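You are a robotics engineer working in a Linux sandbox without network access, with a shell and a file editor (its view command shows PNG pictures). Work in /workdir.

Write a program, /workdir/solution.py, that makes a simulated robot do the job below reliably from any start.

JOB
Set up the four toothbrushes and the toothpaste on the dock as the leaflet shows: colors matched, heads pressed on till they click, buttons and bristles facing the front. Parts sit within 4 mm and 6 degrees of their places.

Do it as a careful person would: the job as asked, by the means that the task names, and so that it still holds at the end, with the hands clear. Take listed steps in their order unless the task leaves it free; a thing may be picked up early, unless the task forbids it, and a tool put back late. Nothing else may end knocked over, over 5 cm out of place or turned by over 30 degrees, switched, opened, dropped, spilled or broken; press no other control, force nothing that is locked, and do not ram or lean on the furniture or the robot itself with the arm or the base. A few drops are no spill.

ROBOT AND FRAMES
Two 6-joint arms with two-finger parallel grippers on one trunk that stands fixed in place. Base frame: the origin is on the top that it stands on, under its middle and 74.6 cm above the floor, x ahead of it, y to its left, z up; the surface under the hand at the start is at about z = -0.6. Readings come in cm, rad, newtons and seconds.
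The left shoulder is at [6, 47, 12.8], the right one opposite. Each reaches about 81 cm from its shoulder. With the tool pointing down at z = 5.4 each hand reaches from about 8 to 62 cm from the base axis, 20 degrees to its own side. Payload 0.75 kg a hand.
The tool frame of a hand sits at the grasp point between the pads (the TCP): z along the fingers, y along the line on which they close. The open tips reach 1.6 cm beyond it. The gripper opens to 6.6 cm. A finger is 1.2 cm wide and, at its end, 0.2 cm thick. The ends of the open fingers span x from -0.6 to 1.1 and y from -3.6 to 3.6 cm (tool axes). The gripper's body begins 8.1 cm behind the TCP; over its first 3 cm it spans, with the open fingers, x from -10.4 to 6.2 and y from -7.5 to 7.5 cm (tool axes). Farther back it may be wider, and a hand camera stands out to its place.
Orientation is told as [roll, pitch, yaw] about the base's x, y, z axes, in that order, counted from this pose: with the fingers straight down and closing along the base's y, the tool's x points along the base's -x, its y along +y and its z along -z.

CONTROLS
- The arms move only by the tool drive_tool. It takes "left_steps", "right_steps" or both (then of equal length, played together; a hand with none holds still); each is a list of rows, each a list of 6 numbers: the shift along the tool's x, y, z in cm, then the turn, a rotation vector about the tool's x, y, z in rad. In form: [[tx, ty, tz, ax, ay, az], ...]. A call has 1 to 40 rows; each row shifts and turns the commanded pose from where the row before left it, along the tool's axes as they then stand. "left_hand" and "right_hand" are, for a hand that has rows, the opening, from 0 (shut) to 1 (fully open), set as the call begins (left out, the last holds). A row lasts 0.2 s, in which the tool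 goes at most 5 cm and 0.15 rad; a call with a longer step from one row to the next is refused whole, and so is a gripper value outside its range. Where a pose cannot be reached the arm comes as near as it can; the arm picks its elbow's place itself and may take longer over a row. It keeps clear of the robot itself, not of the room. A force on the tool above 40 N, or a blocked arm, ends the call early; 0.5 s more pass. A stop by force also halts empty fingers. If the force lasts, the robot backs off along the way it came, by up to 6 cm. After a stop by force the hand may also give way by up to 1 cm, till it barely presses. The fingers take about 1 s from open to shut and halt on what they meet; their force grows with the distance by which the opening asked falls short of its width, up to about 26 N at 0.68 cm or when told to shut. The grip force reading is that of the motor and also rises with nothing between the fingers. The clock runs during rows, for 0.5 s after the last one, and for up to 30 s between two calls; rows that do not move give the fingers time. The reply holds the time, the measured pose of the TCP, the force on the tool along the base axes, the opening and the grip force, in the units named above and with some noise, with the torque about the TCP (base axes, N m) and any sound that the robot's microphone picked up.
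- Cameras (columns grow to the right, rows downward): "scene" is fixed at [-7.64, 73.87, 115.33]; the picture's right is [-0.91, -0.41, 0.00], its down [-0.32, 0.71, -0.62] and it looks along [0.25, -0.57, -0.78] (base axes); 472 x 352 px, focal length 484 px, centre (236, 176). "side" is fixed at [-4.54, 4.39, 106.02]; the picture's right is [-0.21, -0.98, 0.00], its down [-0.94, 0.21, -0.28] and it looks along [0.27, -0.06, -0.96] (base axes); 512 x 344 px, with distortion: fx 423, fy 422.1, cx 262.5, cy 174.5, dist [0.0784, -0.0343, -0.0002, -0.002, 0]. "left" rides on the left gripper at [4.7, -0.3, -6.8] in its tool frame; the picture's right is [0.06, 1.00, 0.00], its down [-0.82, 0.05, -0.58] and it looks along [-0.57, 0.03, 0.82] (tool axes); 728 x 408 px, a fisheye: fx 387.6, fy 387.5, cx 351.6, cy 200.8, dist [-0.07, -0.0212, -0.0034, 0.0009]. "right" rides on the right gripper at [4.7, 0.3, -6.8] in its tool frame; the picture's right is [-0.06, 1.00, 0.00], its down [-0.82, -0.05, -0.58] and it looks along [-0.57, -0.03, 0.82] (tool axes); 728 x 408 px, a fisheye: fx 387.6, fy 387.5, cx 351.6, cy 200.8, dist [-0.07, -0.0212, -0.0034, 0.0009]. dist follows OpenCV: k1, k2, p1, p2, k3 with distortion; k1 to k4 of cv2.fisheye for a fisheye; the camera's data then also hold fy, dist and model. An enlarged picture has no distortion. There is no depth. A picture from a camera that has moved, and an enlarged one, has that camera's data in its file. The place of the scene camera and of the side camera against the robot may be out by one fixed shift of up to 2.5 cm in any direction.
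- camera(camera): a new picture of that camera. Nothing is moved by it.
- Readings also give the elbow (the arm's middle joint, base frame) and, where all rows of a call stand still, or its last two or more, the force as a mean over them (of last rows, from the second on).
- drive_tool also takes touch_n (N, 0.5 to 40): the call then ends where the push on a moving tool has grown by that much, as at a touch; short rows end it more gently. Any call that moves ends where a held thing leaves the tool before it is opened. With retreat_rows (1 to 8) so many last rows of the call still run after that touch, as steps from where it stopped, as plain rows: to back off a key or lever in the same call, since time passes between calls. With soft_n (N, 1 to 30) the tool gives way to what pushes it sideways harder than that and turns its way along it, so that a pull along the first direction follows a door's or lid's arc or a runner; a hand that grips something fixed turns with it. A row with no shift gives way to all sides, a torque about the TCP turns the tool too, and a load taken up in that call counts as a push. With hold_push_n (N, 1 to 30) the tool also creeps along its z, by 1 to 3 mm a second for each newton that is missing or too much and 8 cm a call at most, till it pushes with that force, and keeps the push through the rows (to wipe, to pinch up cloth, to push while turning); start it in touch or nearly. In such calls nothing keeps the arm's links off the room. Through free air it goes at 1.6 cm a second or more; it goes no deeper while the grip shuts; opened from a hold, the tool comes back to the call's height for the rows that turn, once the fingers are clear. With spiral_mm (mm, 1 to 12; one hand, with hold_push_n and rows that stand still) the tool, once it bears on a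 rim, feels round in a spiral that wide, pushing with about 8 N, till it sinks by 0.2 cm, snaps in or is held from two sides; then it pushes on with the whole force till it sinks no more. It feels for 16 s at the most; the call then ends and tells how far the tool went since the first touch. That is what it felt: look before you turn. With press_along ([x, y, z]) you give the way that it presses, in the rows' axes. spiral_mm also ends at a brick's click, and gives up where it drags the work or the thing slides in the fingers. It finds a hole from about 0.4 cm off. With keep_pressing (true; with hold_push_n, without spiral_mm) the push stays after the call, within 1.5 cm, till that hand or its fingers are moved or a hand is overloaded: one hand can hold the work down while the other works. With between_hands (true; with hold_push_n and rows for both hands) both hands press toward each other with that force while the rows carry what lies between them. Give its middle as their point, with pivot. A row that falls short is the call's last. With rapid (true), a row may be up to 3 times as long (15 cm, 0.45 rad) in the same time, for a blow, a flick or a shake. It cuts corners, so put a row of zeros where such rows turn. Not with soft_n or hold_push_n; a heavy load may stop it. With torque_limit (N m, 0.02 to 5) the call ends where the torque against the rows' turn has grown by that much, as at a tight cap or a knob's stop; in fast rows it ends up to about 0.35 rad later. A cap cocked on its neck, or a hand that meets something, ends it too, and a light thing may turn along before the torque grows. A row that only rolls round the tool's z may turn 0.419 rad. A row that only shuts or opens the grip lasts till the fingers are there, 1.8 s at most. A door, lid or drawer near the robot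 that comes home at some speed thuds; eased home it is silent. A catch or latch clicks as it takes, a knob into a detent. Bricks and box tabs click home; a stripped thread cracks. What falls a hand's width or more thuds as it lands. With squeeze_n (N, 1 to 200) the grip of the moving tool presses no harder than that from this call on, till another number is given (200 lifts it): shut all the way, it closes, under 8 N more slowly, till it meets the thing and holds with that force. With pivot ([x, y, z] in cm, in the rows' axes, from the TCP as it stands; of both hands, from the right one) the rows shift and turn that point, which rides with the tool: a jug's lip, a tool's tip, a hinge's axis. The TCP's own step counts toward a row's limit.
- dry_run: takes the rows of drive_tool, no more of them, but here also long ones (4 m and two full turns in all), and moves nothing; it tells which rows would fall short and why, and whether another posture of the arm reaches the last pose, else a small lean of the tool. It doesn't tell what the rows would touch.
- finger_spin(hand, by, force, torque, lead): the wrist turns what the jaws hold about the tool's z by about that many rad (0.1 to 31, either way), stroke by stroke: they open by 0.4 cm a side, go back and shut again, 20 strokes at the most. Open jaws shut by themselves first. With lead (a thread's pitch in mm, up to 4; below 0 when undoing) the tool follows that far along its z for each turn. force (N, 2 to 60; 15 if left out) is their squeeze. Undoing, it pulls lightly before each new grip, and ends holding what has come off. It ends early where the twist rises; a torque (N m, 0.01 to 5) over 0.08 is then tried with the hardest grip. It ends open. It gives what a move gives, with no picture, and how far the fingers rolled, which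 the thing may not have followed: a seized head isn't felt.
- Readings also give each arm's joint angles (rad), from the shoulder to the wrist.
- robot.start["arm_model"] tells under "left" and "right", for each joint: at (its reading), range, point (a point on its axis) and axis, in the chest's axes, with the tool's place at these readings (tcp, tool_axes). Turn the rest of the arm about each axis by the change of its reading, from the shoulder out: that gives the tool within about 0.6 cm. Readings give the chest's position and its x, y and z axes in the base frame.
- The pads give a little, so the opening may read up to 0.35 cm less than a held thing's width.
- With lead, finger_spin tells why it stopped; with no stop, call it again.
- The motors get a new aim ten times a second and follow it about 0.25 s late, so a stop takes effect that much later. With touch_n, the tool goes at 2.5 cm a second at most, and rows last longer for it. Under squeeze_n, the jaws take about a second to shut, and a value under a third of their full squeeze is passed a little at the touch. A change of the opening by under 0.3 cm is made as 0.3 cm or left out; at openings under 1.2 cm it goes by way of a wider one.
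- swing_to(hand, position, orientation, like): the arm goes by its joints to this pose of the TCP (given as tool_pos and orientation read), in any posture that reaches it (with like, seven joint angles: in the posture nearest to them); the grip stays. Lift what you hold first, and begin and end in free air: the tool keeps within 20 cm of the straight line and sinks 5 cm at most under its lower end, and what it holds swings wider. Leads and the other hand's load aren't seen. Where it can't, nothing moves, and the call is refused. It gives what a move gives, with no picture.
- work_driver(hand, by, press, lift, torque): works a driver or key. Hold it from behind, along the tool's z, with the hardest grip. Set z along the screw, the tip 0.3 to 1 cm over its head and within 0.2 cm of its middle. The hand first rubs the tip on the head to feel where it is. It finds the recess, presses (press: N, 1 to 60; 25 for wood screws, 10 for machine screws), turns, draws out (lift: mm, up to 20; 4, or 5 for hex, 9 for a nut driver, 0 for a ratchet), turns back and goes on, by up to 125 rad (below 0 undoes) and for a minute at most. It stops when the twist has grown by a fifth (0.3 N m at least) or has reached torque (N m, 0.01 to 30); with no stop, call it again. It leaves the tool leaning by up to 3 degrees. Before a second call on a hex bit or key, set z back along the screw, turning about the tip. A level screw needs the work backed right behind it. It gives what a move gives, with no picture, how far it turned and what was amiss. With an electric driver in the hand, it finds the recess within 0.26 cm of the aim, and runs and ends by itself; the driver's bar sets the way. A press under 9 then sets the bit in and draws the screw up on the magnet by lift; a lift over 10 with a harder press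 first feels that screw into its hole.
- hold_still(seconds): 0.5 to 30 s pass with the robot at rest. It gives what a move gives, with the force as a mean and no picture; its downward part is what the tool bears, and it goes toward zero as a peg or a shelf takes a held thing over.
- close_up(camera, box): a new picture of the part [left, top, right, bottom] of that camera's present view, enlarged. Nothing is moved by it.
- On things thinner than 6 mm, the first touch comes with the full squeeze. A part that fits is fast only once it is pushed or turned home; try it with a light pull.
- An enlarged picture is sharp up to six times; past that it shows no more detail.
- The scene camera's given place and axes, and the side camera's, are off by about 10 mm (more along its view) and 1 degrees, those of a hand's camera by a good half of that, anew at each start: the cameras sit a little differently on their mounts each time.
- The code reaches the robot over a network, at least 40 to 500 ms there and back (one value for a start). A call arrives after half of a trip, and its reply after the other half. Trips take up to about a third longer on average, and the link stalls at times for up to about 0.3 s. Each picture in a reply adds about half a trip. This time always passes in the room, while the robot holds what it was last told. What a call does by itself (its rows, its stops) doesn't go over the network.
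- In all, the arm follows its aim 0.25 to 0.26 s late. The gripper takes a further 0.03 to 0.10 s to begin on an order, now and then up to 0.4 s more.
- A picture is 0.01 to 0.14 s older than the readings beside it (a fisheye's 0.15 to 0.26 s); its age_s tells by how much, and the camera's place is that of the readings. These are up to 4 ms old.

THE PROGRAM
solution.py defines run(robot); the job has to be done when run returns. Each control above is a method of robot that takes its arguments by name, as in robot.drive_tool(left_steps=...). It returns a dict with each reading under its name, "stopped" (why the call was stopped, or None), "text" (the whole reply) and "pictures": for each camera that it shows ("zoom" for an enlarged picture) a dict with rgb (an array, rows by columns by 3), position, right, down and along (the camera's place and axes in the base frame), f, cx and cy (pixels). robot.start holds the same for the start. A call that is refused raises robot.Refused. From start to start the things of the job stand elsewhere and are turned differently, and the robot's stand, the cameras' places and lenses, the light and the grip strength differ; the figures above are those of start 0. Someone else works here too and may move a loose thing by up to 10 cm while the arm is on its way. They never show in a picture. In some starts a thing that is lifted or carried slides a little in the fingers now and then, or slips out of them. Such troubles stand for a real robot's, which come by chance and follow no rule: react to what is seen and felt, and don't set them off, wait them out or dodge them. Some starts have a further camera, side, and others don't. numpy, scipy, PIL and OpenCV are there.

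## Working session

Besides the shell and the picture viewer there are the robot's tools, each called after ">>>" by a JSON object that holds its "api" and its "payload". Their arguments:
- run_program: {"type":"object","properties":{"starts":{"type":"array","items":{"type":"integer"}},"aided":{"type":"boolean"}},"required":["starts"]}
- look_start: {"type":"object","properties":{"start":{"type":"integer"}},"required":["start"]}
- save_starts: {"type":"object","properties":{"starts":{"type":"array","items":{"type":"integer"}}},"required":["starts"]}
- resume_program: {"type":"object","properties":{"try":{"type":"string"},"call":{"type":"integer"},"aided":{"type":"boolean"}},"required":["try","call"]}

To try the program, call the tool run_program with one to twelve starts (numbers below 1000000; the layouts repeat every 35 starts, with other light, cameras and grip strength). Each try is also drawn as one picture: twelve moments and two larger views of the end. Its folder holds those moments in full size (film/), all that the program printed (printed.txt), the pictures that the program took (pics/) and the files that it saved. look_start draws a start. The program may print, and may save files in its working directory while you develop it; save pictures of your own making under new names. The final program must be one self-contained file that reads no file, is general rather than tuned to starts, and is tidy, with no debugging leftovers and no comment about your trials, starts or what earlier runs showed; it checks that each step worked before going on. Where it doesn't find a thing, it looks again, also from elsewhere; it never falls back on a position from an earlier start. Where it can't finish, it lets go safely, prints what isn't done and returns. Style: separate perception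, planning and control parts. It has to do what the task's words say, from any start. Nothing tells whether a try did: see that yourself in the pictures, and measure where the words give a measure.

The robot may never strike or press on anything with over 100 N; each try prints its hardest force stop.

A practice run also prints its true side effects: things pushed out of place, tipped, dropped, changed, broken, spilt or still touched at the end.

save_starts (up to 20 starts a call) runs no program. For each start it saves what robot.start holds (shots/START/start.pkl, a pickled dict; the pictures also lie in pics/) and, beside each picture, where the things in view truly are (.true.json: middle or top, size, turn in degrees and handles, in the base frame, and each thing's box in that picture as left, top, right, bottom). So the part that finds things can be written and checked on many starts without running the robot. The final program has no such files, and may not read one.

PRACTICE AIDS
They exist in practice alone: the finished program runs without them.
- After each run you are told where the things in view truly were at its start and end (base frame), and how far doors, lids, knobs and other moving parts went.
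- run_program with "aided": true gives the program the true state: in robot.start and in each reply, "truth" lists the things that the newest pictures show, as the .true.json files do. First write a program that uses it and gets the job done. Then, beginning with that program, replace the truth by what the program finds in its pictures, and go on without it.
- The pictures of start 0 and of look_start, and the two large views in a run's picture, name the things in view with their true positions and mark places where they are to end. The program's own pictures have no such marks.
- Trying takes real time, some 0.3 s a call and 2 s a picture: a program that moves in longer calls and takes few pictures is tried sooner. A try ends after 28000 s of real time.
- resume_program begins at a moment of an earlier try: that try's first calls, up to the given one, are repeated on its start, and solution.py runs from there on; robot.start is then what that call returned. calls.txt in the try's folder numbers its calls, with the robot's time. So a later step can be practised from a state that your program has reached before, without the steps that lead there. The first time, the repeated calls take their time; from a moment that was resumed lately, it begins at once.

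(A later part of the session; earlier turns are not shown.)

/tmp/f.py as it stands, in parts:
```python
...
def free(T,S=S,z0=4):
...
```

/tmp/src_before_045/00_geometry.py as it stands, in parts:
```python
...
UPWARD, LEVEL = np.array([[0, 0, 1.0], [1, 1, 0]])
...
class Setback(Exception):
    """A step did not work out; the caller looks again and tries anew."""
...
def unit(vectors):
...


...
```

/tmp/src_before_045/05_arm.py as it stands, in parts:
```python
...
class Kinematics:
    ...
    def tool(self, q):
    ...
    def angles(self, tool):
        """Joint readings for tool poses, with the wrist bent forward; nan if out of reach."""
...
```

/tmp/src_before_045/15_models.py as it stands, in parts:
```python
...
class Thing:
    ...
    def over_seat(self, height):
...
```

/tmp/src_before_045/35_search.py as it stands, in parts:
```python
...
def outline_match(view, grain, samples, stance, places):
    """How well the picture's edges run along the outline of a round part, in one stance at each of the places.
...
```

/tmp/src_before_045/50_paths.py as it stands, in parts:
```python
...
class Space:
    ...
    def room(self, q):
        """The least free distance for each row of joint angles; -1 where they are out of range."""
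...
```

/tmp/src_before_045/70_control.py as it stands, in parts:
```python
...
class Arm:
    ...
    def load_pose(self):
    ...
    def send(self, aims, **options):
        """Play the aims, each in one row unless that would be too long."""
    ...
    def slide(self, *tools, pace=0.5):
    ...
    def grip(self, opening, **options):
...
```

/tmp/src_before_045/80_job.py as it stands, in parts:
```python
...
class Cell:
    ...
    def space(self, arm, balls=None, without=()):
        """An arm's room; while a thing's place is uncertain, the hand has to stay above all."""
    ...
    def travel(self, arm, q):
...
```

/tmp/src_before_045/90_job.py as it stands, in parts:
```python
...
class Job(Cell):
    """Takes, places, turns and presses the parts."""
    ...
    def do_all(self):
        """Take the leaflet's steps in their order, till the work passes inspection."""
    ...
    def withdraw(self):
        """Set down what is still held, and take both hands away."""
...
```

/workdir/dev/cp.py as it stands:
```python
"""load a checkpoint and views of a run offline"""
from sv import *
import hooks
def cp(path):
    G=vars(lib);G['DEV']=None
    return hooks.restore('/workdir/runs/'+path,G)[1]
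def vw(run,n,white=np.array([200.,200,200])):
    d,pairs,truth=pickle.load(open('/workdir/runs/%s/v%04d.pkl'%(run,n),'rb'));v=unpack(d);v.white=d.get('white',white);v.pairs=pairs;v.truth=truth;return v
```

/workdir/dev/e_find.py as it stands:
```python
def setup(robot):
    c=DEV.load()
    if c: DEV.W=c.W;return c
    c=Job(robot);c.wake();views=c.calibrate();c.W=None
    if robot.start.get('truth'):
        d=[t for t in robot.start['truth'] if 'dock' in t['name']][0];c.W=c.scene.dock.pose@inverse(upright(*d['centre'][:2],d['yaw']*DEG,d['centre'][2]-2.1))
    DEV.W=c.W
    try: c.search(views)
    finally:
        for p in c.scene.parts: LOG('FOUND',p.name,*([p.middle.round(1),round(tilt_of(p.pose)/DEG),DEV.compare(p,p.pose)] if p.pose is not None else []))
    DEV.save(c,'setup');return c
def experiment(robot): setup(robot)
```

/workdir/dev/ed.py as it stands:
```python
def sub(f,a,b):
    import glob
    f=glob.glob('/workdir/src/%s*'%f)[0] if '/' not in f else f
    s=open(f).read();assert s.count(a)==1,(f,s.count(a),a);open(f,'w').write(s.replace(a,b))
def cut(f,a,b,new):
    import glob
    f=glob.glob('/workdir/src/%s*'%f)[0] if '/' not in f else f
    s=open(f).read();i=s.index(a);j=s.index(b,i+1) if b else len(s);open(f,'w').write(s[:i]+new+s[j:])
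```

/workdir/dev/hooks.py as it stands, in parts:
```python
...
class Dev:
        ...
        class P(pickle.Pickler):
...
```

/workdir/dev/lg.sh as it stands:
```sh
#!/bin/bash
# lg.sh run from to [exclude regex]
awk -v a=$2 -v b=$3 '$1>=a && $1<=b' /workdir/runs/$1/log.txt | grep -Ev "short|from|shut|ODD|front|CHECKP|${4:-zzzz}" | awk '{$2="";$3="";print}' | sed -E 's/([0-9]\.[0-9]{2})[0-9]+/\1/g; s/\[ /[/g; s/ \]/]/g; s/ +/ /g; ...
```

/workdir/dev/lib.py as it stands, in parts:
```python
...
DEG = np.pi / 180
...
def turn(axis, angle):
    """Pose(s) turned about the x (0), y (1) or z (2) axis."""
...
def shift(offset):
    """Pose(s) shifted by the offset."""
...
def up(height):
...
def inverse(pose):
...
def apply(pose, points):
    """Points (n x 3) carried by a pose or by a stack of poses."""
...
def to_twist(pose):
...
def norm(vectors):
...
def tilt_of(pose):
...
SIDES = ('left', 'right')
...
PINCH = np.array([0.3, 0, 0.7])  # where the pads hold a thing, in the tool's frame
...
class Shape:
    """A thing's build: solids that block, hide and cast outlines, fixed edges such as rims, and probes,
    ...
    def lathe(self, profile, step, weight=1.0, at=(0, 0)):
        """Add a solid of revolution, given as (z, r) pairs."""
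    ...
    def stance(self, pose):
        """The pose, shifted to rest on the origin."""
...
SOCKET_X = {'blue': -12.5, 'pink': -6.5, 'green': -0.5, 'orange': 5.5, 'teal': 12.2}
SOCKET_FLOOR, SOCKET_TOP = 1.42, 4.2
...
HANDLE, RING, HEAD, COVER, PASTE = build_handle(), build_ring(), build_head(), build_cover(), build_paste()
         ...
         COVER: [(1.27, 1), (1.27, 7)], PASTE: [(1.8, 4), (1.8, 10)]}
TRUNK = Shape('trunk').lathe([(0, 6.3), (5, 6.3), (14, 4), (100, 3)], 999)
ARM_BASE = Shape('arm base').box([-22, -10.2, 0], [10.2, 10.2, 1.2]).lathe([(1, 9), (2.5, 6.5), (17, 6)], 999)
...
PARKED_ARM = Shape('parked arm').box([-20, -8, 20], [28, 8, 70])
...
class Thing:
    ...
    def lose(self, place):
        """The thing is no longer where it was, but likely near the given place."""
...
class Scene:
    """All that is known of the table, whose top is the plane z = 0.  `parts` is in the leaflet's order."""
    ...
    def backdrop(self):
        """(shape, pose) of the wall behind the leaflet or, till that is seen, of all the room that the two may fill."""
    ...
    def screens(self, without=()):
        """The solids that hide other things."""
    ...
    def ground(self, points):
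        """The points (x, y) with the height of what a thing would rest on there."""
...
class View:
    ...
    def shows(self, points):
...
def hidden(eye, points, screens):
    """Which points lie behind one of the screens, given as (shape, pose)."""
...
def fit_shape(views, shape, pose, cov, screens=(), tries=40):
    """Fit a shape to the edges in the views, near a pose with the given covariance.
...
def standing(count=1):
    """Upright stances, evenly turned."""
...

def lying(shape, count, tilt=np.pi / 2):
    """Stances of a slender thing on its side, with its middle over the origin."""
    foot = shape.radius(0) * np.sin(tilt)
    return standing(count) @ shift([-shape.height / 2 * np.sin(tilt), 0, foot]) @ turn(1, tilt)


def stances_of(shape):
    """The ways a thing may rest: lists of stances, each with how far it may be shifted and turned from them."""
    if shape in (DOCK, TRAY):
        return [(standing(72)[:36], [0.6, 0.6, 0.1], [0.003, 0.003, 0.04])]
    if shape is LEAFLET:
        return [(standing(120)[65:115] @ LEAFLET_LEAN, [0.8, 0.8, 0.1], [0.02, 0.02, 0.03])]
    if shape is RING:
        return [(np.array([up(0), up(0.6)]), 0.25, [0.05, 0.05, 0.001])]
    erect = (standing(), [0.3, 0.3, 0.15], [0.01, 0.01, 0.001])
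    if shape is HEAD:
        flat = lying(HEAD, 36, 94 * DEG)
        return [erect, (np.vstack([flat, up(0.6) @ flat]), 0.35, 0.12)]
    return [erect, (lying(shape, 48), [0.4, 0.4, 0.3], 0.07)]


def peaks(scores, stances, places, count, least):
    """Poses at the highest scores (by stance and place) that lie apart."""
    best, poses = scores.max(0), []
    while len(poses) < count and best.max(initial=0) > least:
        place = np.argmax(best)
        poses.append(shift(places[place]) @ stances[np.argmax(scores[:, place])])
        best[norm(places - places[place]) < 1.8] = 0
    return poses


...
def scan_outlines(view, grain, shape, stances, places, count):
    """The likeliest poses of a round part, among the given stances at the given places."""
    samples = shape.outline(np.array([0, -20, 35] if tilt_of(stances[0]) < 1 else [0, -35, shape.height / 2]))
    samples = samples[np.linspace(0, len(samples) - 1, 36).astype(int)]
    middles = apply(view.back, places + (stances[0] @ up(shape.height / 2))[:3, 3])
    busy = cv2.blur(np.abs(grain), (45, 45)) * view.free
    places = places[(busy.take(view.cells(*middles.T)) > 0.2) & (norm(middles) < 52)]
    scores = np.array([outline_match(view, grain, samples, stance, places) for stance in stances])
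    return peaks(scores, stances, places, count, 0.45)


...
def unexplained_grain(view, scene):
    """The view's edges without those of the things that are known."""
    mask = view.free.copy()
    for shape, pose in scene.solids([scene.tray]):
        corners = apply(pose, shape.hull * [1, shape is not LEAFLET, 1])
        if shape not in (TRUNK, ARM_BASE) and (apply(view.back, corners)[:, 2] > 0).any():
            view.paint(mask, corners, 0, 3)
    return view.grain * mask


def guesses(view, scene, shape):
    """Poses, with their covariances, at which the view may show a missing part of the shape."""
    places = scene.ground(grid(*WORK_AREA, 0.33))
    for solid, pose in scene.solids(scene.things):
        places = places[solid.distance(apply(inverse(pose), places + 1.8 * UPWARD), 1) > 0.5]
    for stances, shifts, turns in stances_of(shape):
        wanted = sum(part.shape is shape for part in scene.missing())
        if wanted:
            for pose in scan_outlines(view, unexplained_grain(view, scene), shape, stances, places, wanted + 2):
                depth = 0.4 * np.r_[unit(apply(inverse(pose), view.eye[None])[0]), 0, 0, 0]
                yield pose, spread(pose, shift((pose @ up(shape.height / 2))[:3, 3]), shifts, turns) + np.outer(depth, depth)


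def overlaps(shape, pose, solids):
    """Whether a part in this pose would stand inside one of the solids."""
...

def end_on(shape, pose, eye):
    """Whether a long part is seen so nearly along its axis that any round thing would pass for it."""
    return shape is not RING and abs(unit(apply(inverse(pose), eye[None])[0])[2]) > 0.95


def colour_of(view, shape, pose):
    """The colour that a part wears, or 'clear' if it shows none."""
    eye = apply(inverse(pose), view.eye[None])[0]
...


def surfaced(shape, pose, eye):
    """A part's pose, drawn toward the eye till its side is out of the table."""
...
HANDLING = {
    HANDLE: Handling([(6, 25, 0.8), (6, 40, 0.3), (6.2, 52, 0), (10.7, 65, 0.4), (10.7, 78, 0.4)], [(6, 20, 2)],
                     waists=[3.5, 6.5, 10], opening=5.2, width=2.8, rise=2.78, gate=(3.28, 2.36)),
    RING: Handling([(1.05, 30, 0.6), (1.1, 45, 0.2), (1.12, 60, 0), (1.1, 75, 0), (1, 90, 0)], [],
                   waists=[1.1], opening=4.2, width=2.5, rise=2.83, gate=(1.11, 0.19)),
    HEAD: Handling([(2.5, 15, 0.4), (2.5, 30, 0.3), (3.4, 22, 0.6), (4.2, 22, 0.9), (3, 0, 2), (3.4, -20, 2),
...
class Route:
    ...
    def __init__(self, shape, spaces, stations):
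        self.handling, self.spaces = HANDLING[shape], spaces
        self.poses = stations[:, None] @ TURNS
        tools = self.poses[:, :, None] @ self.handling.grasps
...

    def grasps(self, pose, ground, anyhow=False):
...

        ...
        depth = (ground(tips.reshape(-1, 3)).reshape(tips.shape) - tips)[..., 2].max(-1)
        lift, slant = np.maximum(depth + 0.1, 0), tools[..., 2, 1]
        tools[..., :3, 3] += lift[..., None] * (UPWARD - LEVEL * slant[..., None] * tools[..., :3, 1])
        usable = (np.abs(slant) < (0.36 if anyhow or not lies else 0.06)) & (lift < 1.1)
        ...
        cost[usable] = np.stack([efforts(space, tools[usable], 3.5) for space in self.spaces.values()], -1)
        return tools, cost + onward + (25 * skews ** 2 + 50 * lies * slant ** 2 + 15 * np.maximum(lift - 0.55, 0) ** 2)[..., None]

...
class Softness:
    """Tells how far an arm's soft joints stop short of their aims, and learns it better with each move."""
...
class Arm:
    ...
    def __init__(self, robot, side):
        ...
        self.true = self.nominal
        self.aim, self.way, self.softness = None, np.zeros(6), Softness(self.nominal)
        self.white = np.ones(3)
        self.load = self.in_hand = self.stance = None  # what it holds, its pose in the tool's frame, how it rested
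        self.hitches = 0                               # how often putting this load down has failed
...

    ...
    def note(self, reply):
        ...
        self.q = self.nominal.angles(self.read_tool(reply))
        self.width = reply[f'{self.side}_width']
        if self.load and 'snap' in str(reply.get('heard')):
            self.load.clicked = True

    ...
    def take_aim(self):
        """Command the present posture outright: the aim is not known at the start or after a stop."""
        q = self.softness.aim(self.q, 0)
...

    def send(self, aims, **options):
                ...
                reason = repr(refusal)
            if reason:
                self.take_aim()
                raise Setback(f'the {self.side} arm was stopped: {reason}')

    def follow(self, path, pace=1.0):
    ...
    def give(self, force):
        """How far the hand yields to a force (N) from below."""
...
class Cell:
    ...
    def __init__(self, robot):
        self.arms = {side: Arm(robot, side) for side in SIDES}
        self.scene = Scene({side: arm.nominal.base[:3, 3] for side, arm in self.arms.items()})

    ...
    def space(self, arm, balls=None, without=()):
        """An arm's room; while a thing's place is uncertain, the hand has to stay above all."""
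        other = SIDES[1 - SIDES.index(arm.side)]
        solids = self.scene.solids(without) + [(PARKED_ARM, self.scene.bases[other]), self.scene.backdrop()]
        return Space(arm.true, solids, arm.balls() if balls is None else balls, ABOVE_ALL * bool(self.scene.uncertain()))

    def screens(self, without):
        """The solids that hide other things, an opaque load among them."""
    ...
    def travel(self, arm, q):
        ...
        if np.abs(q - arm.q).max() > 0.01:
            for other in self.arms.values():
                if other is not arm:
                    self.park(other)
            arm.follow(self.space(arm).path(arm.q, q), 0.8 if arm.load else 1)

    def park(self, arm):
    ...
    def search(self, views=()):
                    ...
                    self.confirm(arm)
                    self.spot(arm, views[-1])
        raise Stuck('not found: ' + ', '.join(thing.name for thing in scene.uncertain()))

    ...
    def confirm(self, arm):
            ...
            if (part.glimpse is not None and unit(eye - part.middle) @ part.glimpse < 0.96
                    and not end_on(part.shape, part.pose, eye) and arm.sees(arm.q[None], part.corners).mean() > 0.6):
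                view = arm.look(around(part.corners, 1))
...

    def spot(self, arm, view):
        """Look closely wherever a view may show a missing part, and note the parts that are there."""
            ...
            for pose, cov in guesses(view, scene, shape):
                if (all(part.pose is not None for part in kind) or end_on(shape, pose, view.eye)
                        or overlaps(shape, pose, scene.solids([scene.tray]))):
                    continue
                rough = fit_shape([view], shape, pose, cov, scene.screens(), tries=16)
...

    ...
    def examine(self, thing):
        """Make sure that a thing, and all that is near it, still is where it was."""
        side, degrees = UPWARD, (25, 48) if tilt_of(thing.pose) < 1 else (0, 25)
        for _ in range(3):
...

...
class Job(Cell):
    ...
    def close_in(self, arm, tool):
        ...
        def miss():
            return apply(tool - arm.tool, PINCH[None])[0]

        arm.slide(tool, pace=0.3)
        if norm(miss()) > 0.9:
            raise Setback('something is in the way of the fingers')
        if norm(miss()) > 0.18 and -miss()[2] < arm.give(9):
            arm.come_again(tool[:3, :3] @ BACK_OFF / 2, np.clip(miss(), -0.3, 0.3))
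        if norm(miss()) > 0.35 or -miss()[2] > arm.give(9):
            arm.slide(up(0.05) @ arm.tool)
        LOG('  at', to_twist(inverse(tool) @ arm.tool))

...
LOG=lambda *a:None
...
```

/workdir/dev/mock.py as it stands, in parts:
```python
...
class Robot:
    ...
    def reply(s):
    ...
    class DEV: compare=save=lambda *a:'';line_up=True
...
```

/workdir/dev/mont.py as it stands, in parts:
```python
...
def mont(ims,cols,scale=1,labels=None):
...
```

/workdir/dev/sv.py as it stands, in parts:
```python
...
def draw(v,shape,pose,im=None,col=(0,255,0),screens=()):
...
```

```bash
cd /workdir; cat > /tmp/e.py <<'E'
from ed import sub,cut
sub('70','''        self.aim, self.way, self.softness = None, np.zeros(6), Softness(self.nominal)
''','''        self.aim, self.way, self.softness = None, np.zeros(6), Softness(self.nominal)
        self.other = None
''')
sub('70','''            if reason:
                self.take_aim()
''','''            if reason:
                self.take_aim()
                self.other.take_aim()
''')
sub('70','''the aim is not known at the start or after a stop."""''','''the aim is not known at the start or after either arm's stop."""''')
sub('70','''        self.width = reply[f'{self.side}_width']
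''','''        self.width, self.force = reply[f'{self.side}_width'], reply[f'{self.side}_force']
''')
sub('80','''        self.scene = Scene(''','''        self.arms['left'].other, self.arms['right'].other = self.arms['right'], self.arms['left']
        self.scene = Scene(''')
sub('80','''        other = SIDES[1 - SIDES.index(arm.side)]
        solids = self.scene.solids(without) + [(PARKED_ARM, self.scene.bases[other]), self.scene.backdrop()]''','''        solids = self.scene.solids(without) + [(PARKED_ARM, self.scene.bases[arm.other.side]), self.scene.backdrop()]''')
sub('80','''            for other in self.arms.values():
                if other is not arm:
                    self.park(other)
''','''            self.park(arm.other)
''')
sub('90','''            return apply(tool - arm.tool, PINCH[None])[0]
''','''            return apply(tool - arm.tool, PINCH[None])[0]

        def leans():
            return -miss()[2] > arm.give(9) or arm.force[2] > 11
''')
sub('90','''if norm(miss()) > 0.18 and -miss()[2] < arm.give(9):''','''if norm(miss()) > 0.18 and not leans():''')
sub('90','''if norm(miss()) > 0.35 or -miss()[2] > arm.give(9):''','''if norm(miss()) > 0.35 or leans():''')
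sub('90',"""LOG('  at', to_twist(inverse(tool) @ arm.tool))""","""LOG('  at', to_twist(inverse(tool) @ arm.tool), arm.force)""")
sub('55','''        self.handling, self.spaces = HANDLING[shape], spaces
''','''        self.shape, self.handling, self.spaces = shape, HANDLING[shape], spaces
''')
sub('55','''        lift, slant = np.maximum(depth + 0.1, 0), tools[..., 2, 1]
''','''        hull = apply(pose, self.shape.hull)
        afloat = np.clip((hull - ground(hull))[:, 2].min(), 0, 0.3)  # the ground is truly higher by that much
        lift, slant = np.maximum(depth + afloat + 0.18, 0), tools[..., 2, 1]
''')
sub('55','np.maximum(lift - 0.55, 0)','np.maximum(lift - 0.6, 0)')
cut('35','def lying(','def stances_of','''def lying(shape, count, *degrees):
    """Stances of a part that is tipped over by so many degrees, evenly turned, with its middle over the origin."""
    return np.vstack([standing(count) @ shape.stance(turn(1, tilt * DEG)) for tilt in degrees])


''')
sub('35','lying(HEAD, 36, 94 * DEG)','lying(HEAD, 36, 93)')
sub('35','''    return [erect, (lying(shape, 48), [0.4, 0.4, 0.3], 0.07)]
''','''    return [erect, (lying(shape, 48, 90), [0.4, 0.4, 0.3], 0.07)]


def leanings_of(shape):
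    """The ways a part may rest against something, in the same form."""
    return [(lying(RING, 10, 22, 45, 68, 90) if shape is RING else lying(shape, 40, 74, 107), 0.35, 0.14)]
''')
sub('37','''    """The view's edges without those of the things that are known."""
    mask = view.free.copy()
    for shape, pose in scene.solids([scene.tray]):
''','''    """The view's edges without those of the things that are known, but for the plates on which a part may lie."""
    mask = view.free.copy()
    sockets = [(SOCKET, scene.dock.pose @ shift([x, 0, 0])) for x in SOCKET_X.values()]
    for shape, pose in scene.solids([scene.tray, scene.dock]) + sockets:
''')
sub('37','def guesses(view, scene, shape):','def guesses(view, scene, shape, thorough):')
sub('37','''    for stances, shifts, turns in stances_of(shape):
        wanted''','''    for stances, shifts, turns in stances_of(shape) + leanings_of(shape) * thorough:
        wanted''')
sub('15','''TRUNK = Shape(''','''SOCKET = Shape('socket').lathe([(SOCKET_FLOOR, 2.15), (SOCKET_TOP, 2.15)], 999)
TRUNK = Shape(''')
sub('80','''self.spot(arm, views[-1])''','''self.spot(arm, views[-1], count > 15 or any(part.tries for part in scene.parts))''')
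sub('80','def spot(self, arm, view):','def spot(self, arm, view, thorough):')
sub('80','guesses(view, scene, shape):','guesses(view, scene, shape, thorough):')
E
PYTHONPATH=dev python3 /tmp/e.py; cp dev/lib.py /tmp/lib_old.py; python3 dev/build.py; cd dev; cat > t.py <<'E'
from cp import *
import os
def test(run,cpn,name,first,lim=14):
    c=cp('%s/cp%04d.pkl'%(run,cpn));part=[p for p in c.scene.parts if p.name==name][0];part.lose(part.middle);shape=part.shape;k=0
    for f in sorted(glob.glob('/workdir/runs/%s/v*_search.jpg'%run)):
        n=int(f.split('/v')[-1][:4])
        if n<first: continue
        v=vw(run,n);t=[t for t in v.truth if t['tilt']>20 and name.split()[1] in t['name']][0];P=apply(c.W,np.array([t['centre']]))
        if not (v.shows(P)&~hidden(v.eye,P,c.scene.screens()))[0]: continue
        t0=time.time();o=[]
        for pose,cov in guesses(v,c.scene,shape,True):
            if end_on(shape,pose,v.eye) or overlaps(shape,pose,c.scene.solids([c.scene.tray])): continue
            r=fit_shape([v],shape,pose,cov,c.scene.screens(),tries=16);d=norm((r.pose@up(shape.height/2))[:3,3]-P[0])
            if r.score>.52 and r.shown>.65:
                s='%.2f/%.0f/%.1f'%(r.score,tilt_of(r.pose)/DEG,d)
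                for m in (n+1,n+2):
                    if d<2 and glob.glob('/workdir/runs/%s/v%04d_guess*'%(run,m)):
                        g=fit_shape([vw(run,m)],shape,surfaced(shape,r.pose,v.eye),cov/2,c.scene.screens())
                        if g.shown>.9: s+='>%.2f/%.0f %s'%(g.score,tilt_of(g.pose)/DEG,colour_of(vw(run,m),shape,g.pose))
                o.append(s)
        print(n,'%.1fs'%(time.time()-t0),*o);k+=1
        if k>=lim: break
test('042_start22',675,'pink head',790,10);test('042_start23',503,'pink ring',517,6);test('042_start27',388,'blue ring',402,6)
E
python3 t.py
```

```text
800 2.0s 0.61/94/16.2
802 2.4s 0.90/97/1.2 0.88/73/0.4 0.55/119/4.5
806 0.6s 0.94/97/0.2 0.92/89/0.1
810 1.2s 0.86/99/0.2 0.81/90/0.5
826 1.7s 0.54/77/5.9 0.55/73/9.2 0.59/77/21.2
851 1.0s
857 0.9s 0.54/0/2.6 0.92/98/0.1>0.88/104 pink 0.92/106/0.2>0.88/105 pink
864 1.7s
892 1.2s 0.92/106/0.1>0.87/108 pink 0.57/95/37.1 0.92/106/0.1>0.87/108 pink
910 0.4s
520 0.5s 0.63/3/0.8>0.32/6 pink 0.55/2/7.4 0.73/21/0.7>0.42/17 pink
524 0.8s 0.76/7/0.2>0.43/10 pink 0.54/1/17.0 0.84/31/0.6>0.51/36 pink
528 0.8s 0.76/4/0.2>0.40/3 pink 0.55/3/5.4 0.84/24/0.7>0.70/42 pink
532 0.7s 0.64/7/0.4>0.35/7 pink 0.57/4/5.6 0.74/20/0.5>0.41/22 pink 0.65/70/5.3 0.59/69/3.3
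536 0.9s 0.71/9/0.2>0.47/10 pink 0.56/4/11.8 0.55/4/16.5 0.90/39/0.5>0.50/42 pink 0.55/26/16.8 0.63/26/11.8
545 0.4s 0.73/43/4.8 0.68/47/19.2
405 0.6s 0.52/4/6.1 0.53/8/0.7>0.24/8 blue 0.84/41/0.5>0.75/41 blue 0.54/43/13.1
409 0.6s 0.56/2/0.4>0.23/5 blue 0.87/43/0.5>0.83/41 blue 0.54/24/8.0 0.64/66/10.0
412 0.7s 0.84/41/0.4 0.54/26/8.5
414 0.6s 0.62/10/0.0>0.27/13 blue 0.83/41/0.2>0.82/41 blue 0.54/41/8.0
421 0.6s 0.61/41/5.9 0.64/64/10.5
423 0.3s 0.87/44/10.9 0.86/45/9.5 0.84/45/8.9
```

```bash
cd /workdir/dev; cat > t.py <<'E'
from cp import *
ims=[]
for run,cpn,name,n in (('042_start27',388,'blue ring',423),('042_start23',503,'pink ring',545),('042_start23',503,'pink ring',532)):
    c=cp('%s/cp%04d.pkl'%(run,cpn));part=[p for p in c.scene.parts if p.name==name][0];part.lose(part.middle);v=vw(run,n);im=v.rgb[...,::-1].copy()
    for pose,cov in guesses(v,c.scene,RING,True):
        r=fit_shape([v],RING,pose,cov,c.scene.screens(),tries=16)
        if r.score>.6: draw(v,RING,r.pose,im);print(n,r.score,r.pose[:3,3])
    ims.append(im)
cv2.imwrite('/workdir/view/a.png',mont(ims,3,.8))
E
python3 t.py
```

```text
423 0.8705536808576716 [ 33.777 -43.628   0.778]
423 0.8555453904591791 [ 36.624 -42.997   0.878]
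423 0.8434804684261713 [ 39.007 -42.364   0.863]
545 0.7308522338277433 [ 33.68  -27.673   1.846]
545 0.6769157500588612 [ 55.862 -21.887   0.717]
532 0.6430143113404868 [ 36.852 -23.838   1.111]
532 0.7391576583608312 [ 36.908 -23.657   1.064]
532 0.6466856502130313 [ 41.63  -22.24    1.501]
```

View /workdir/view/a.png

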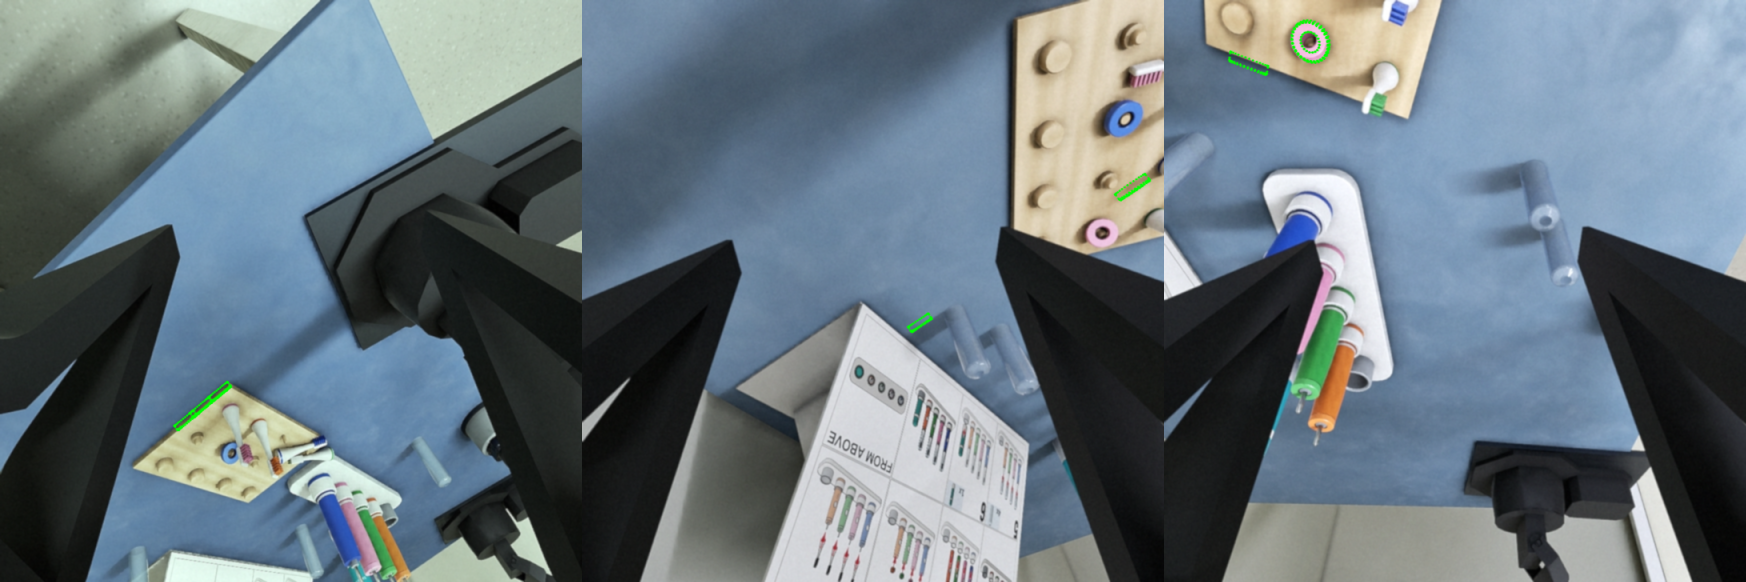

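```bash
cd /workdir; cat > /tmp/e.py <<'E'
from ed import sub,cut
cut('37','def end_on(','def colour_of','')
sub('35','def peaks(','''def vague(shape, pose, eye):
    """Whether other things would pass for a part as the eye sees it: a ring edge-on, a long part along its axis."""
    facing = unit(eye - pose[:3, 3]) @ pose[:3, 2]
    return facing < 0.35 if shape is RING else np.abs(facing) > 0.95


def peaks(''')
sub('35','''    scores = np.array([outline_match(view, grain, samples, stance, places) for stance in stances])
''','''    scores = np.array([outline_match(view, grain, samples, stance, places) * ~vague(shape, stance, view.eye - places)
                       for stance in stances])
''')
sub('80','not end_on(part.shape','not vague(part.shape')
sub('80','''                if (all(part.pose is not None for part in kind) or end_on(shape, pose, view.eye)
                        or overlaps(shape, pose, scene.solids([scene.tray]))):
''','''                if all(part.pose is not None for part in kind) or overlaps(shape, pose, scene.solids([scene.tray])):
''')
sub('80','''side, degrees = UPWARD, (25, 48) if tilt_of(thing.pose) < 1 else (0, 25)''','''side, degrees = (thing.pose[:3, 2], (25, 48)) if tilt_of(thing.pose) < 1 else (UPWARD, (0, 25))''')
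E
PYTHONPATH=dev python3 /tmp/e.py; python3 dev/build.py; grep -n "end_on" src/*.py; for r in 20 21 26; do echo == $r; grep -E "SETBACK" runs/042_start$r/log.txt | grep -v "SETBACK dropped" | awk '{$2="";$3="";$4="";print}' | cut -c1-70 | tr '\n' ';'; echo; done
```

```text
src/55_grasps.py:126:        seen_end_on = abs(unit(PINCH - space.kinematics.mount[:3, 3]) @ in_hand[:3, 2]) > 0.91
src/55_grasps.py:127:        if aside or seen_end_on:
== 20
496    the green ring has swung in the fingers;580    something near the blue head has moved;885    the blue head has swung in the fingers;891    the left arm was stopped: stopped in row 5 (left hand): the for;895    the left arm was stopped: stopped in row 21 (left hand): the fo;1008    no posture serves;1034    the left arm cannot go straight there;1232    the clear cover has moved;1306    the clear cover did not go home;1326    the clear cover did not go home;
== 21
846    the clear cover did not go home;859    the clear cover did not go home;876    the clear cover did not go home;924    the clear cover has moved;979    the clear cover did not go home;992    the clear cover did not go home;1007    the clear cover did not go home;
== 26
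528    the blue ring does not go on;554    something near the orange head has moved;571    the left arm cannot go straight there;634    the right arm was stopped: out of reach;838    the right arm cannot go straight there;
```

```bash
cd /workdir; bash dev/lg.sh 042_start21 800 860 "refit|seat|guess|confirm" | cut -c1-120; bash dev/lg.sh 042_start21 876 1075 | grep -E "PICK|PUT|SETB|DONE|ends|DROP|down" | cut -c1-100
```

```text
800 hold .74 .71 2.42 [.04 . -.05 . -.01 -.] | T [-.22 .14 .04] tilt 1
800 down 1.15 [-.06 .15 1.19] tilt 1.0 [4.4, -6.1, 4.6]
801 hold .74 .71 2.42 [.01 -.00 -.02 -. -.00 .] | T [-.21 .12 .03] tilt 1
801 over [.04 -.11 -.09] 0
803 hold .72 .71 2.42 [-.03 .01 .04 .00 .01 -.00] | T [-.25 .19 -.02] tilt 2
803 over [-.05 .00 -.34] 0
808 DONE clear cover [-.01 .07 -.06 -.02 -.01 -.] None
812 PICK clear cover 1.69 right 1 pitch 27.69 [39.97 -26.59 3.36] [.90 .76 1.46 -.78 1.72 2.48]
816 at [-.12 .04 -.03 .00 -.00 .00]
819 hold .71 .76 2.48 [-.02 -.00 .03 .00 -.00 -.00] | T [-.04 .28 -.] tilt 0
819 PUT clear cover True -20.0 hold 2.83 28.48 [.90 .69 1.05 1.05 1.34 -1.66]
822 hold .70 .77 2.48 [.03 .00 -.04 .00 -.00 -.00] | T [-.02 -.17 .04] tilt 4
824 hold .76 .76 2.48 [.01 .00 -.04 -.00 .01 .00] | T [-.11 -.14 .06] tilt 0
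826 hold .75 .76 2.48 [.04 .01 -.20 .00 .00 -.00] | T [-.18 .02 .04] tilt 1
826 over [-.15 .14 -.03] [-.12 .09 .]
828 hold .81 .75 2.48 [-.02 -.02 .13 -.00 .00 -.00] | T [-.12 -.12 .04] tilt 1
828 over [-.02 -.07 .06] [-.12 .09 .]
830 hold .81 .74 2.48 [.01 .01 -.10 .00 -.02 -.00] | T [-.16 .01 -.04] tilt 1
830 over [-.01 -.01 -.01] [-.12 .09 .]
832 hold .72 .73 2.48 [.05 .02 -.10 -.00 .03 .00] | T [-.17 .12 .01] tilt 1
832 down 6.95 [-.00 -.10 7.06] tilt 1.6 [15.4, 19.5, 2.4]
834 hold .77 .73 2.48 [-.01 .00 .01 . -.00 .] | T [-.2 .06 -.03] tilt 1
834 down 2.75 [-.07 -.01 3.21] tilt 1.3 [11.3, 13.5, 1.6]
836 hold .8 .73 2.48 [.01 .02 -.02 -.00 .00 .00] | T [-.25 .09 .01] tilt 1
836 down 2.75 [-.12 -.08 2.76] tilt 1.6 [11.1, 13.0, .3]
837 hold .79 .73 2.48 [.00 -.00 -.01 -. .00 .00] | T [-.26 .09 .01] tilt 1
837 over [.01 .26 -.12] 0
839 hold .81 .74 2.48 [-.00 -.02 .00 .00 .00 -.00] | T [-.25 .1 .01] tilt 2
839 over [-.10 .05 -.60] 0
841 hold .79 .73 2.48 [-. . .00 -. .00 .00] | T [-.22 .07 -.06] tilt 2
841 over [-.07 .04 -.37] 0
843 hold .73 .73 2.45 [.02 .04 -.04 -.00 .07 .01] | T [-.22 .16 -.04] tilt 2
843 down 1.15 [-.02 -.02 2.16] tilt 4.7 [9.6, 11.3, 7.7]
845 hold .78 .67 2.42 [-.24 -.04 .06 .00 -.01 -.01] | T [-.15 -.02 .01] tilt 4
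845 down 1.15 [-.20 .29 2.11] tilt 3.4 [6.4, 8.7, 11.3]
846 SETBACK the clear cover did not go home
846 PUT clear cover True -20.0 hold 2.58 22.42 [.89 .71 1.09 1.17 1.33 -1.74]
848 hold .77 .74 2.42 [-.02 -.00 .13 -. .01 -.] | T [-.09 -.04 -.02] tilt 2
850 hold .76 .74 2.42 [.00 -.01 .03 -.00 .01 .01] | T [-.12 -.15 .03] tilt 1
852 hold .76 .71 2.42 [-.00 .01 -.10 .00 -.03 -.00] | T [-.12 .03 .04] tilt 2
852 over [.00 .00 -.16] [-.22 .14 -.]
854 hold .75 .71 2.42 [-.00 -.00 -.00 . -.00 -.00] | T [-.2 -.06 -.02] tilt 2
854 down 6.95 [-.27 .15 7.01] tilt 2.0 [13.4, 16.2, 1.4]
856 hold .78 .71 2.42 [.01 .00 -.02 -.00 .01 .00] | T [-.16 -. -.] tilt 3
856 down 2.75 [-.24 -.07 3.70] tilt 2.2 [5.2, 5.7, 2.6]
858 hold .74 .71 2.42 [.02 -.00 .03 -.00 .03 .00] | T [-.11 -.03 -.01] tilt 3
858 down 2.75 [.01 -.10 3.41] tilt 2.1 [1.0, .7, 4.1]
859 SETBACK the clear cover did not go home
859 PUT clear cover True -20.0 hold 2.61 20.62 [.89 .71 1.11 1.20 1.33 -1.78]
876 SETBACK the clear cover did not go home
876 PUT clear cover False -73.55 hold 2.58 21.12 [.87 .73 1.63 2.13 .57 -2.47]
886 PICK clear cover .54 left 1 pitch 69.75 [38.98 5.66 6.20] [-.76 .72 1.08 -.34 1.4 1.73]
894 PUT clear cover True 100.0 hold 5.07 70.06 [-1.22 .34 1.25 .36 1.63 -1.83]
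906 down 6.95 [-.40 .12 6.93] tilt .5 [7.5, -21.0, 8.9]
908 down 2.75 [-.17 .15 2.71] tilt .1 [6.1, -19.9, 6.0]
913 down 1.15 [-.00 .05 .86] tilt .4 [5.5, -17.2, 5.2]
921 PICK clear cover .93 left 1 pitch 71.92 [28.42 7.2 19.77] [-1.18 .24 1.40 .31 1.37 -1.30]
924 SETBACK the clear cover has moved
928 PICK clear cover .35 right 1 pitch 70.09 [39.92 -47.30 6.58] [-.19 .12 2.04 .35 1.05 -1.98]
936 FORCED DROP clear cover
938 SETBACK dropped clear cov
952 ends [.80 .72] .07
954 ends [1.63 1.36] .71
956 ends [2.42 2.03] -.69
956 PICK clear cover 1.34 right 1 pitch 61.78 [35.32 -44.46 2.06] [.36 -.04 2.54 -.94 .47 -1.44]
964 PUT clear cover True -90.0 hold 2.61 27.91 [.89 .60 1.24 1.04 1.48 -1.84]
974 down 6.95 [-.13 .10 7.03] tilt .4 [12.4, 14.3, 1.8]
976 down 2.75 [-.20 .01 3.51] tilt 1.3 [5.5, 6.3, 1.4]
978 down 2.75 [-.11 -.04 3.18] tilt 1.9 [1.0, 2.4, 3.3]
979 SETBACK the clear cover did not go home
979 PUT clear cover True -90.0 hold 2.61 28.70 [.89 .59 1.23 1.03 1.48 -1.82]
989 down 6.95 [-.20 -.01 7.01] tilt .4 [11.3, 14.7, 1.6]
991 down 2.75 [-.25 -.05 3.82] tilt 1.4 [-.2, -.3, 2.3]
992 SETBACK the clear cover did not go home
992 PUT clear cover True -90.0 hold 2.61 28.78 [.89 .59 1.23 1.02 1.48 -1.82]
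1002 down 6.95 [-.00 .06 7.19] tilt .4 [11.7, 13.6, 2.1]
1004 down 6.95 [-.05 .04 6.84] tilt .3 [12.9, 14.9, .9]
1006 down 2.75 [-.14 -.02 3.63] tilt 1.4 [4.8, 4.4, 2.0]
1007 SETBACK the clear cover did not go home
1007 PUT clear cover False -134.44 hold 2.61 28.61 [.68 .56 1.86 1.53 .86 -2.30]
1016 PICK clear cover .37 right 1 pitch 70.51 [35.15 -4.25 6.32] [.90 .47 1.52 .22 .87 -.81]
1022 PUT clear cover True -150.0 hold 5.47 66.37 [1.24 .30 1.31 -.02 1.09 -.07]
1034 down 6.95 [-.06 .01 6.93] tilt 3.2 [5.9, 18.2, 6.9]
1036 down 2.75 [-.08 -.10 2.77] tilt 3.0 [5.1, 17.1, 4.4]
1041 down 1.15 [-.00 -.08 1.05] tilt 3.3 [5.2, 16.4, 2.7]
1047 DONE clear cover [.01 .01 -.07 .01 .00 .] None
1049 PICK clear cover .43 right 1 pitch 80.36 [21.76 -50.92 7.29] [-.09 -.41 2.56 -.15 1.10 2.56]
1057 FORCED DROP clear cover
1059 SETBACK dropped clear cov
1075 ends [.68 .87] .17
```

```bash
cd /workdir; cat > dev/e_drop.py <<'E'
exec(open('/workdir/dev/e_find.py').read())
def experiment(robot):
    c=setup(robot);R=np.random.default_rng(int(abs(c.scene.dock.pose[0,3])*1000))
    todo=[p for ps,n in zip(c.scene.steps,eval(open('/workdir/dev/drops.txt').read())) for p in R.permutation(ps)[:int(n+R.random())]]
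    pick=Job.pick
    def pick2(self,part):
        arm,route=pick(self,part)
        if part in todo:
            todo.remove(part);arm.slide(up(R.uniform(3,12))@arm.tool@turn(1,R.uniform(-.1,.2)))
            if R.random()<.5:
                with suppress(Setback):
                    q=arm.true.angles(shift((part.over_seat(6)-arm.load_pose[:3,3])*R.uniform(.3,.8))@arm.tool)
                    if self.space(arm).room(q[None])[0]>2: self.travel(arm,q)
            way=unit((part.goal-arm.tool)[:3,3]*LEVEL)*R.uniform(0,.3)+.3*UPWARD
            LOG('FORCED DROP',part.name,arm.load_pose[:3,3]);DEV.setbacks-=1
            with suppress(Setback): arm.send([shift(way*i)@arm.aim for i in range(1,6)],**{arm.side+'_hand':min(1,(arm.width+1.5)/6.6)})
            arm.grip(0);raise Setback('dropped '+part.name[:9])
        return arm,route
    Job.pick=pick2
    c.do_all();c.withdraw();LOG('END',[p.name for p in c.scene.parts if not p.done]);print('END')
E
echo "[0.4,1.1,1.1,0.5,0.2]" > dev/drops.txt; python3 dev/build.py e_drop; time python3 dev/mock.py '037_start1' 2>&1 | tail -5
```

```text
                              ~~~~~^^
  File "/workdir/dev/lib.py", line 2000, in leans
    return -miss()[2] > arm.give(9) or arm.force[2] > 11
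                                       ~~~~~~~~~^^^
TypeError: 'int' object is not subscriptable
real	0m1.229s
user	0m1.300s
sys	0m0.083s
```

```bash
cd /workdir; cat dev/mock.py | cut -c1-220; cat dev/mock_all.py | cut -c1-200
```

```text
"""offline run of the job's logic and planning from a setup checkpoint: ideal arm, stubbed perception"""
import sys; sys.path.insert(0,'/workdir/dev')
from cp import *
import re,time,glob,collections,traceback
class Robot:
    Refused=KeyboardInterrupt
    def __init__(s,no):
        s.start=pickle.load(open(f'/workdir/shots/0/start.pkl','rb'));s.t=0;s.width={k:6.6 for k in SIDES};s.T={};s.want=0
    def reply(s):
        r=dict(stopped=None,text='',heard='snap' if s.press else None)
        for k,T in s.T.items():
            p=inverse(BASE_HEIGHT)@T@DOWN
            r.update({k+'_tool_pos':p[:3,3],k+'_orientation':Rotation.from_matrix(p[:3,:3]).as_euler('xyz'),k+'_width':s.width[k],k+'_force':0,k+'_grasp_force':0})
        return r
    def drive_tool(s,**k):
        s.press=any(f.name=='press' for f in traceback.extract_stack(limit=5))
        for side in SIDES:
            for row in k.get(side+'_steps',[]): s.T[side]=s.T[side]@from_twist(row);s.t+=.2
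            if side+'_hand' in k: s.width[side]=6.6*k[side+'_hand'] or s.want
        s.t+=.8;return s.reply()
    def close_up(s,camera,box):
        T=inverse(BASE_HEIGHT)@s.T[camera]@s.job.arms[camera].nominal.mount
        return {'pictures':{'zoom':dict(rgb=np.zeros((60,60,3),np.uint8),f=40,cx=30,cy=30,position=T[:3,3],right=T[:3,0],down=T[:3,1],along=T[:3,2])}}
def play(run,verbose=0):
    log=open('/workdir/runs/%s/log.txt'%run).read();n=int(re.search(r'(\d+) .*CHECKPOINT setup',log)[1]);old=cp('%s/cp%04d.pkl'%(run,n))
    lib.Softness.USUAL=lib.Softness.USUAL*0
    r=Robot(0);j=r.job=lib.Job(r);j.scene.bases=old.scene.bases;count=collections.Counter();worst=collections.defaultdict(float)
    for a,b in zip(j.scene.things,old.scene.things): a.pose=b.pose
    for k,a in j.arms.items():
        b=old.arms[k];a.nominal,a.true,a.q,a.lens=b.nominal,b.true,b.q,b.lens;a.aim=r.T[k]=a.nominal.tool(a.q)
    def LOG(*a):
        count[a[0]]+=1
        if a[0] in('PICK','TWIST'): r.want=[HANDLING[p.shape].width for p in j.scene.parts if p.name==a[1]][0]
        if a[0]=='PICK': k=a[1].split()[1];worst[k]=max(worst[k],round(float(a[2]),1))
        if a[0] in ('PICK','PUT','TWIST') and verbose or verbose>1: print('%.0f'%r.t,*[round(float(x),2) if isinstance(x,(float,np.floating)) else x for x in a])
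        if count['SETBACK']==15 and a[0]=='SETBACK': raise Stuck('limit')
    class DEV: compare=save=lambda *a:'';line_up=True
    lib.LOG=LOG;lib.DEV=DEV
    lib.fit_shape=lambda views,shape,pose,cov,*a,**k:Fit(pose,cov,.9,.9)
    spin={}
    def evidence(view,shape,colour,pose):
        first=(shape,colour) not in spin;spin[shape,colour]=1
        return np.eye(36)[lib.RANDOM.integers(36) if first else 0]
    lib.front_evidence=evidence;lib.fine_turn=lambda *a:0.0
    t=time.process_time()
    try: j.do_all()
    except Stuck as e: print('STUCK',e)
    j.withdraw()
    print(run,'sim %.0f cpu %.0f'%(r.t,time.process_time()-t),{k:count[k] for k in('PICK','TWIST','SETBACK')},dict(worst),[p.name for p in j.scene.parts if not p.done])
    return j
if __name__=='__main__':
    for run in sorted(glob.glob('/workdir/runs/%s'%sys.argv[1])): play(run[14:],int(sys.argv[2]) if len(sys.argv)>2 else 0)
"""mock over all saved layouts, scene from truth (leaflet guessed, heads on pegs)"""
import mock,tr,json,glob,sys
from cp import *
real=mock.cp
def make(no,run):
    def load(path):
        c=real(path);s=c.scene;seen={}
        for f in glob.glob('/workdir/shots/%s/**/*.true.json'%no,recursive=True):
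            T=json.load(open(f));T=T if isinstance(T,list) else T.get('things',T)
            for t in T: seen[(t['name'],tuple(t['centre']))]=t
        for t in s.things: t.pose=None
        tr.fill(vars(lib),s,[t for t in seen.values() if t['name']!='brush head'])
        s.leaflet.pose=upright(75,0,-np.pi/2)
        if s.tray.pose is None: raise Stuck
        if s.tray.pose[0,1]<0: s.tray.pose=s.tray.pose@turn(2,np.pi)
        for h,x in zip(s.steps[2],(-8.25,-2.75,2.75,8.25)): h.pose=s.tray.pose@shift([x,-5.5,.8])
        if s.missing(): raise Stuck
        return c
    mock.cp=load;print(no,end=' ',flush=True)
    try: mock.play(run)
    except Stuck: print('incomplete')
for i,no in enumerate(sys.argv[1:]): make(no,'037_start%d'%[0,1,2,4,6,7][i%6])
```

```bash
cd /workdir; sed -i "s/k+'_force':0/k+'_force':[0,0,0]/" dev/mock.py; python3 dev/mock.py '042_start2[237]' 2>&1 | tail -8; python3 dev/mock.py '040_start30' | tail -3; python3 dev/build.py e_drop
```

```text
042_start22 sim 818 cpu 25 {'PICK': 17, 'TWIST': 5, 'SETBACK': 0} {'handle': 0.7, 'ring': 0.8, 'head': 5.0, 'cover': 5.9, 'toothpaste': 0.3} []
042_start23 sim 894 cpu 22 {'PICK': 17, 'TWIST': 5, 'SETBACK': 0} {'handle': 1.2, 'ring': 0.5, 'head': 2.7, 'cover': 1.6, 'toothpaste': 0.3} []
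042_start27 sim 929 cpu 23 {'PICK': 17, 'TWIST': 6, 'SETBACK': 0} {'handle': 2.8, 'ring': 0.5, 'head': 4.7, 'cover': 0.4, 'toothpaste': 0.3} []
040_start30 sim 1010 cpu 26 {'PICK': 19, 'TWIST': 8, 'SETBACK': 0} {'handle': 0.5, 'ring': 1.2, 'head': 13.8, 'cover': 3.6, 'toothpaste': 0.3} []
```

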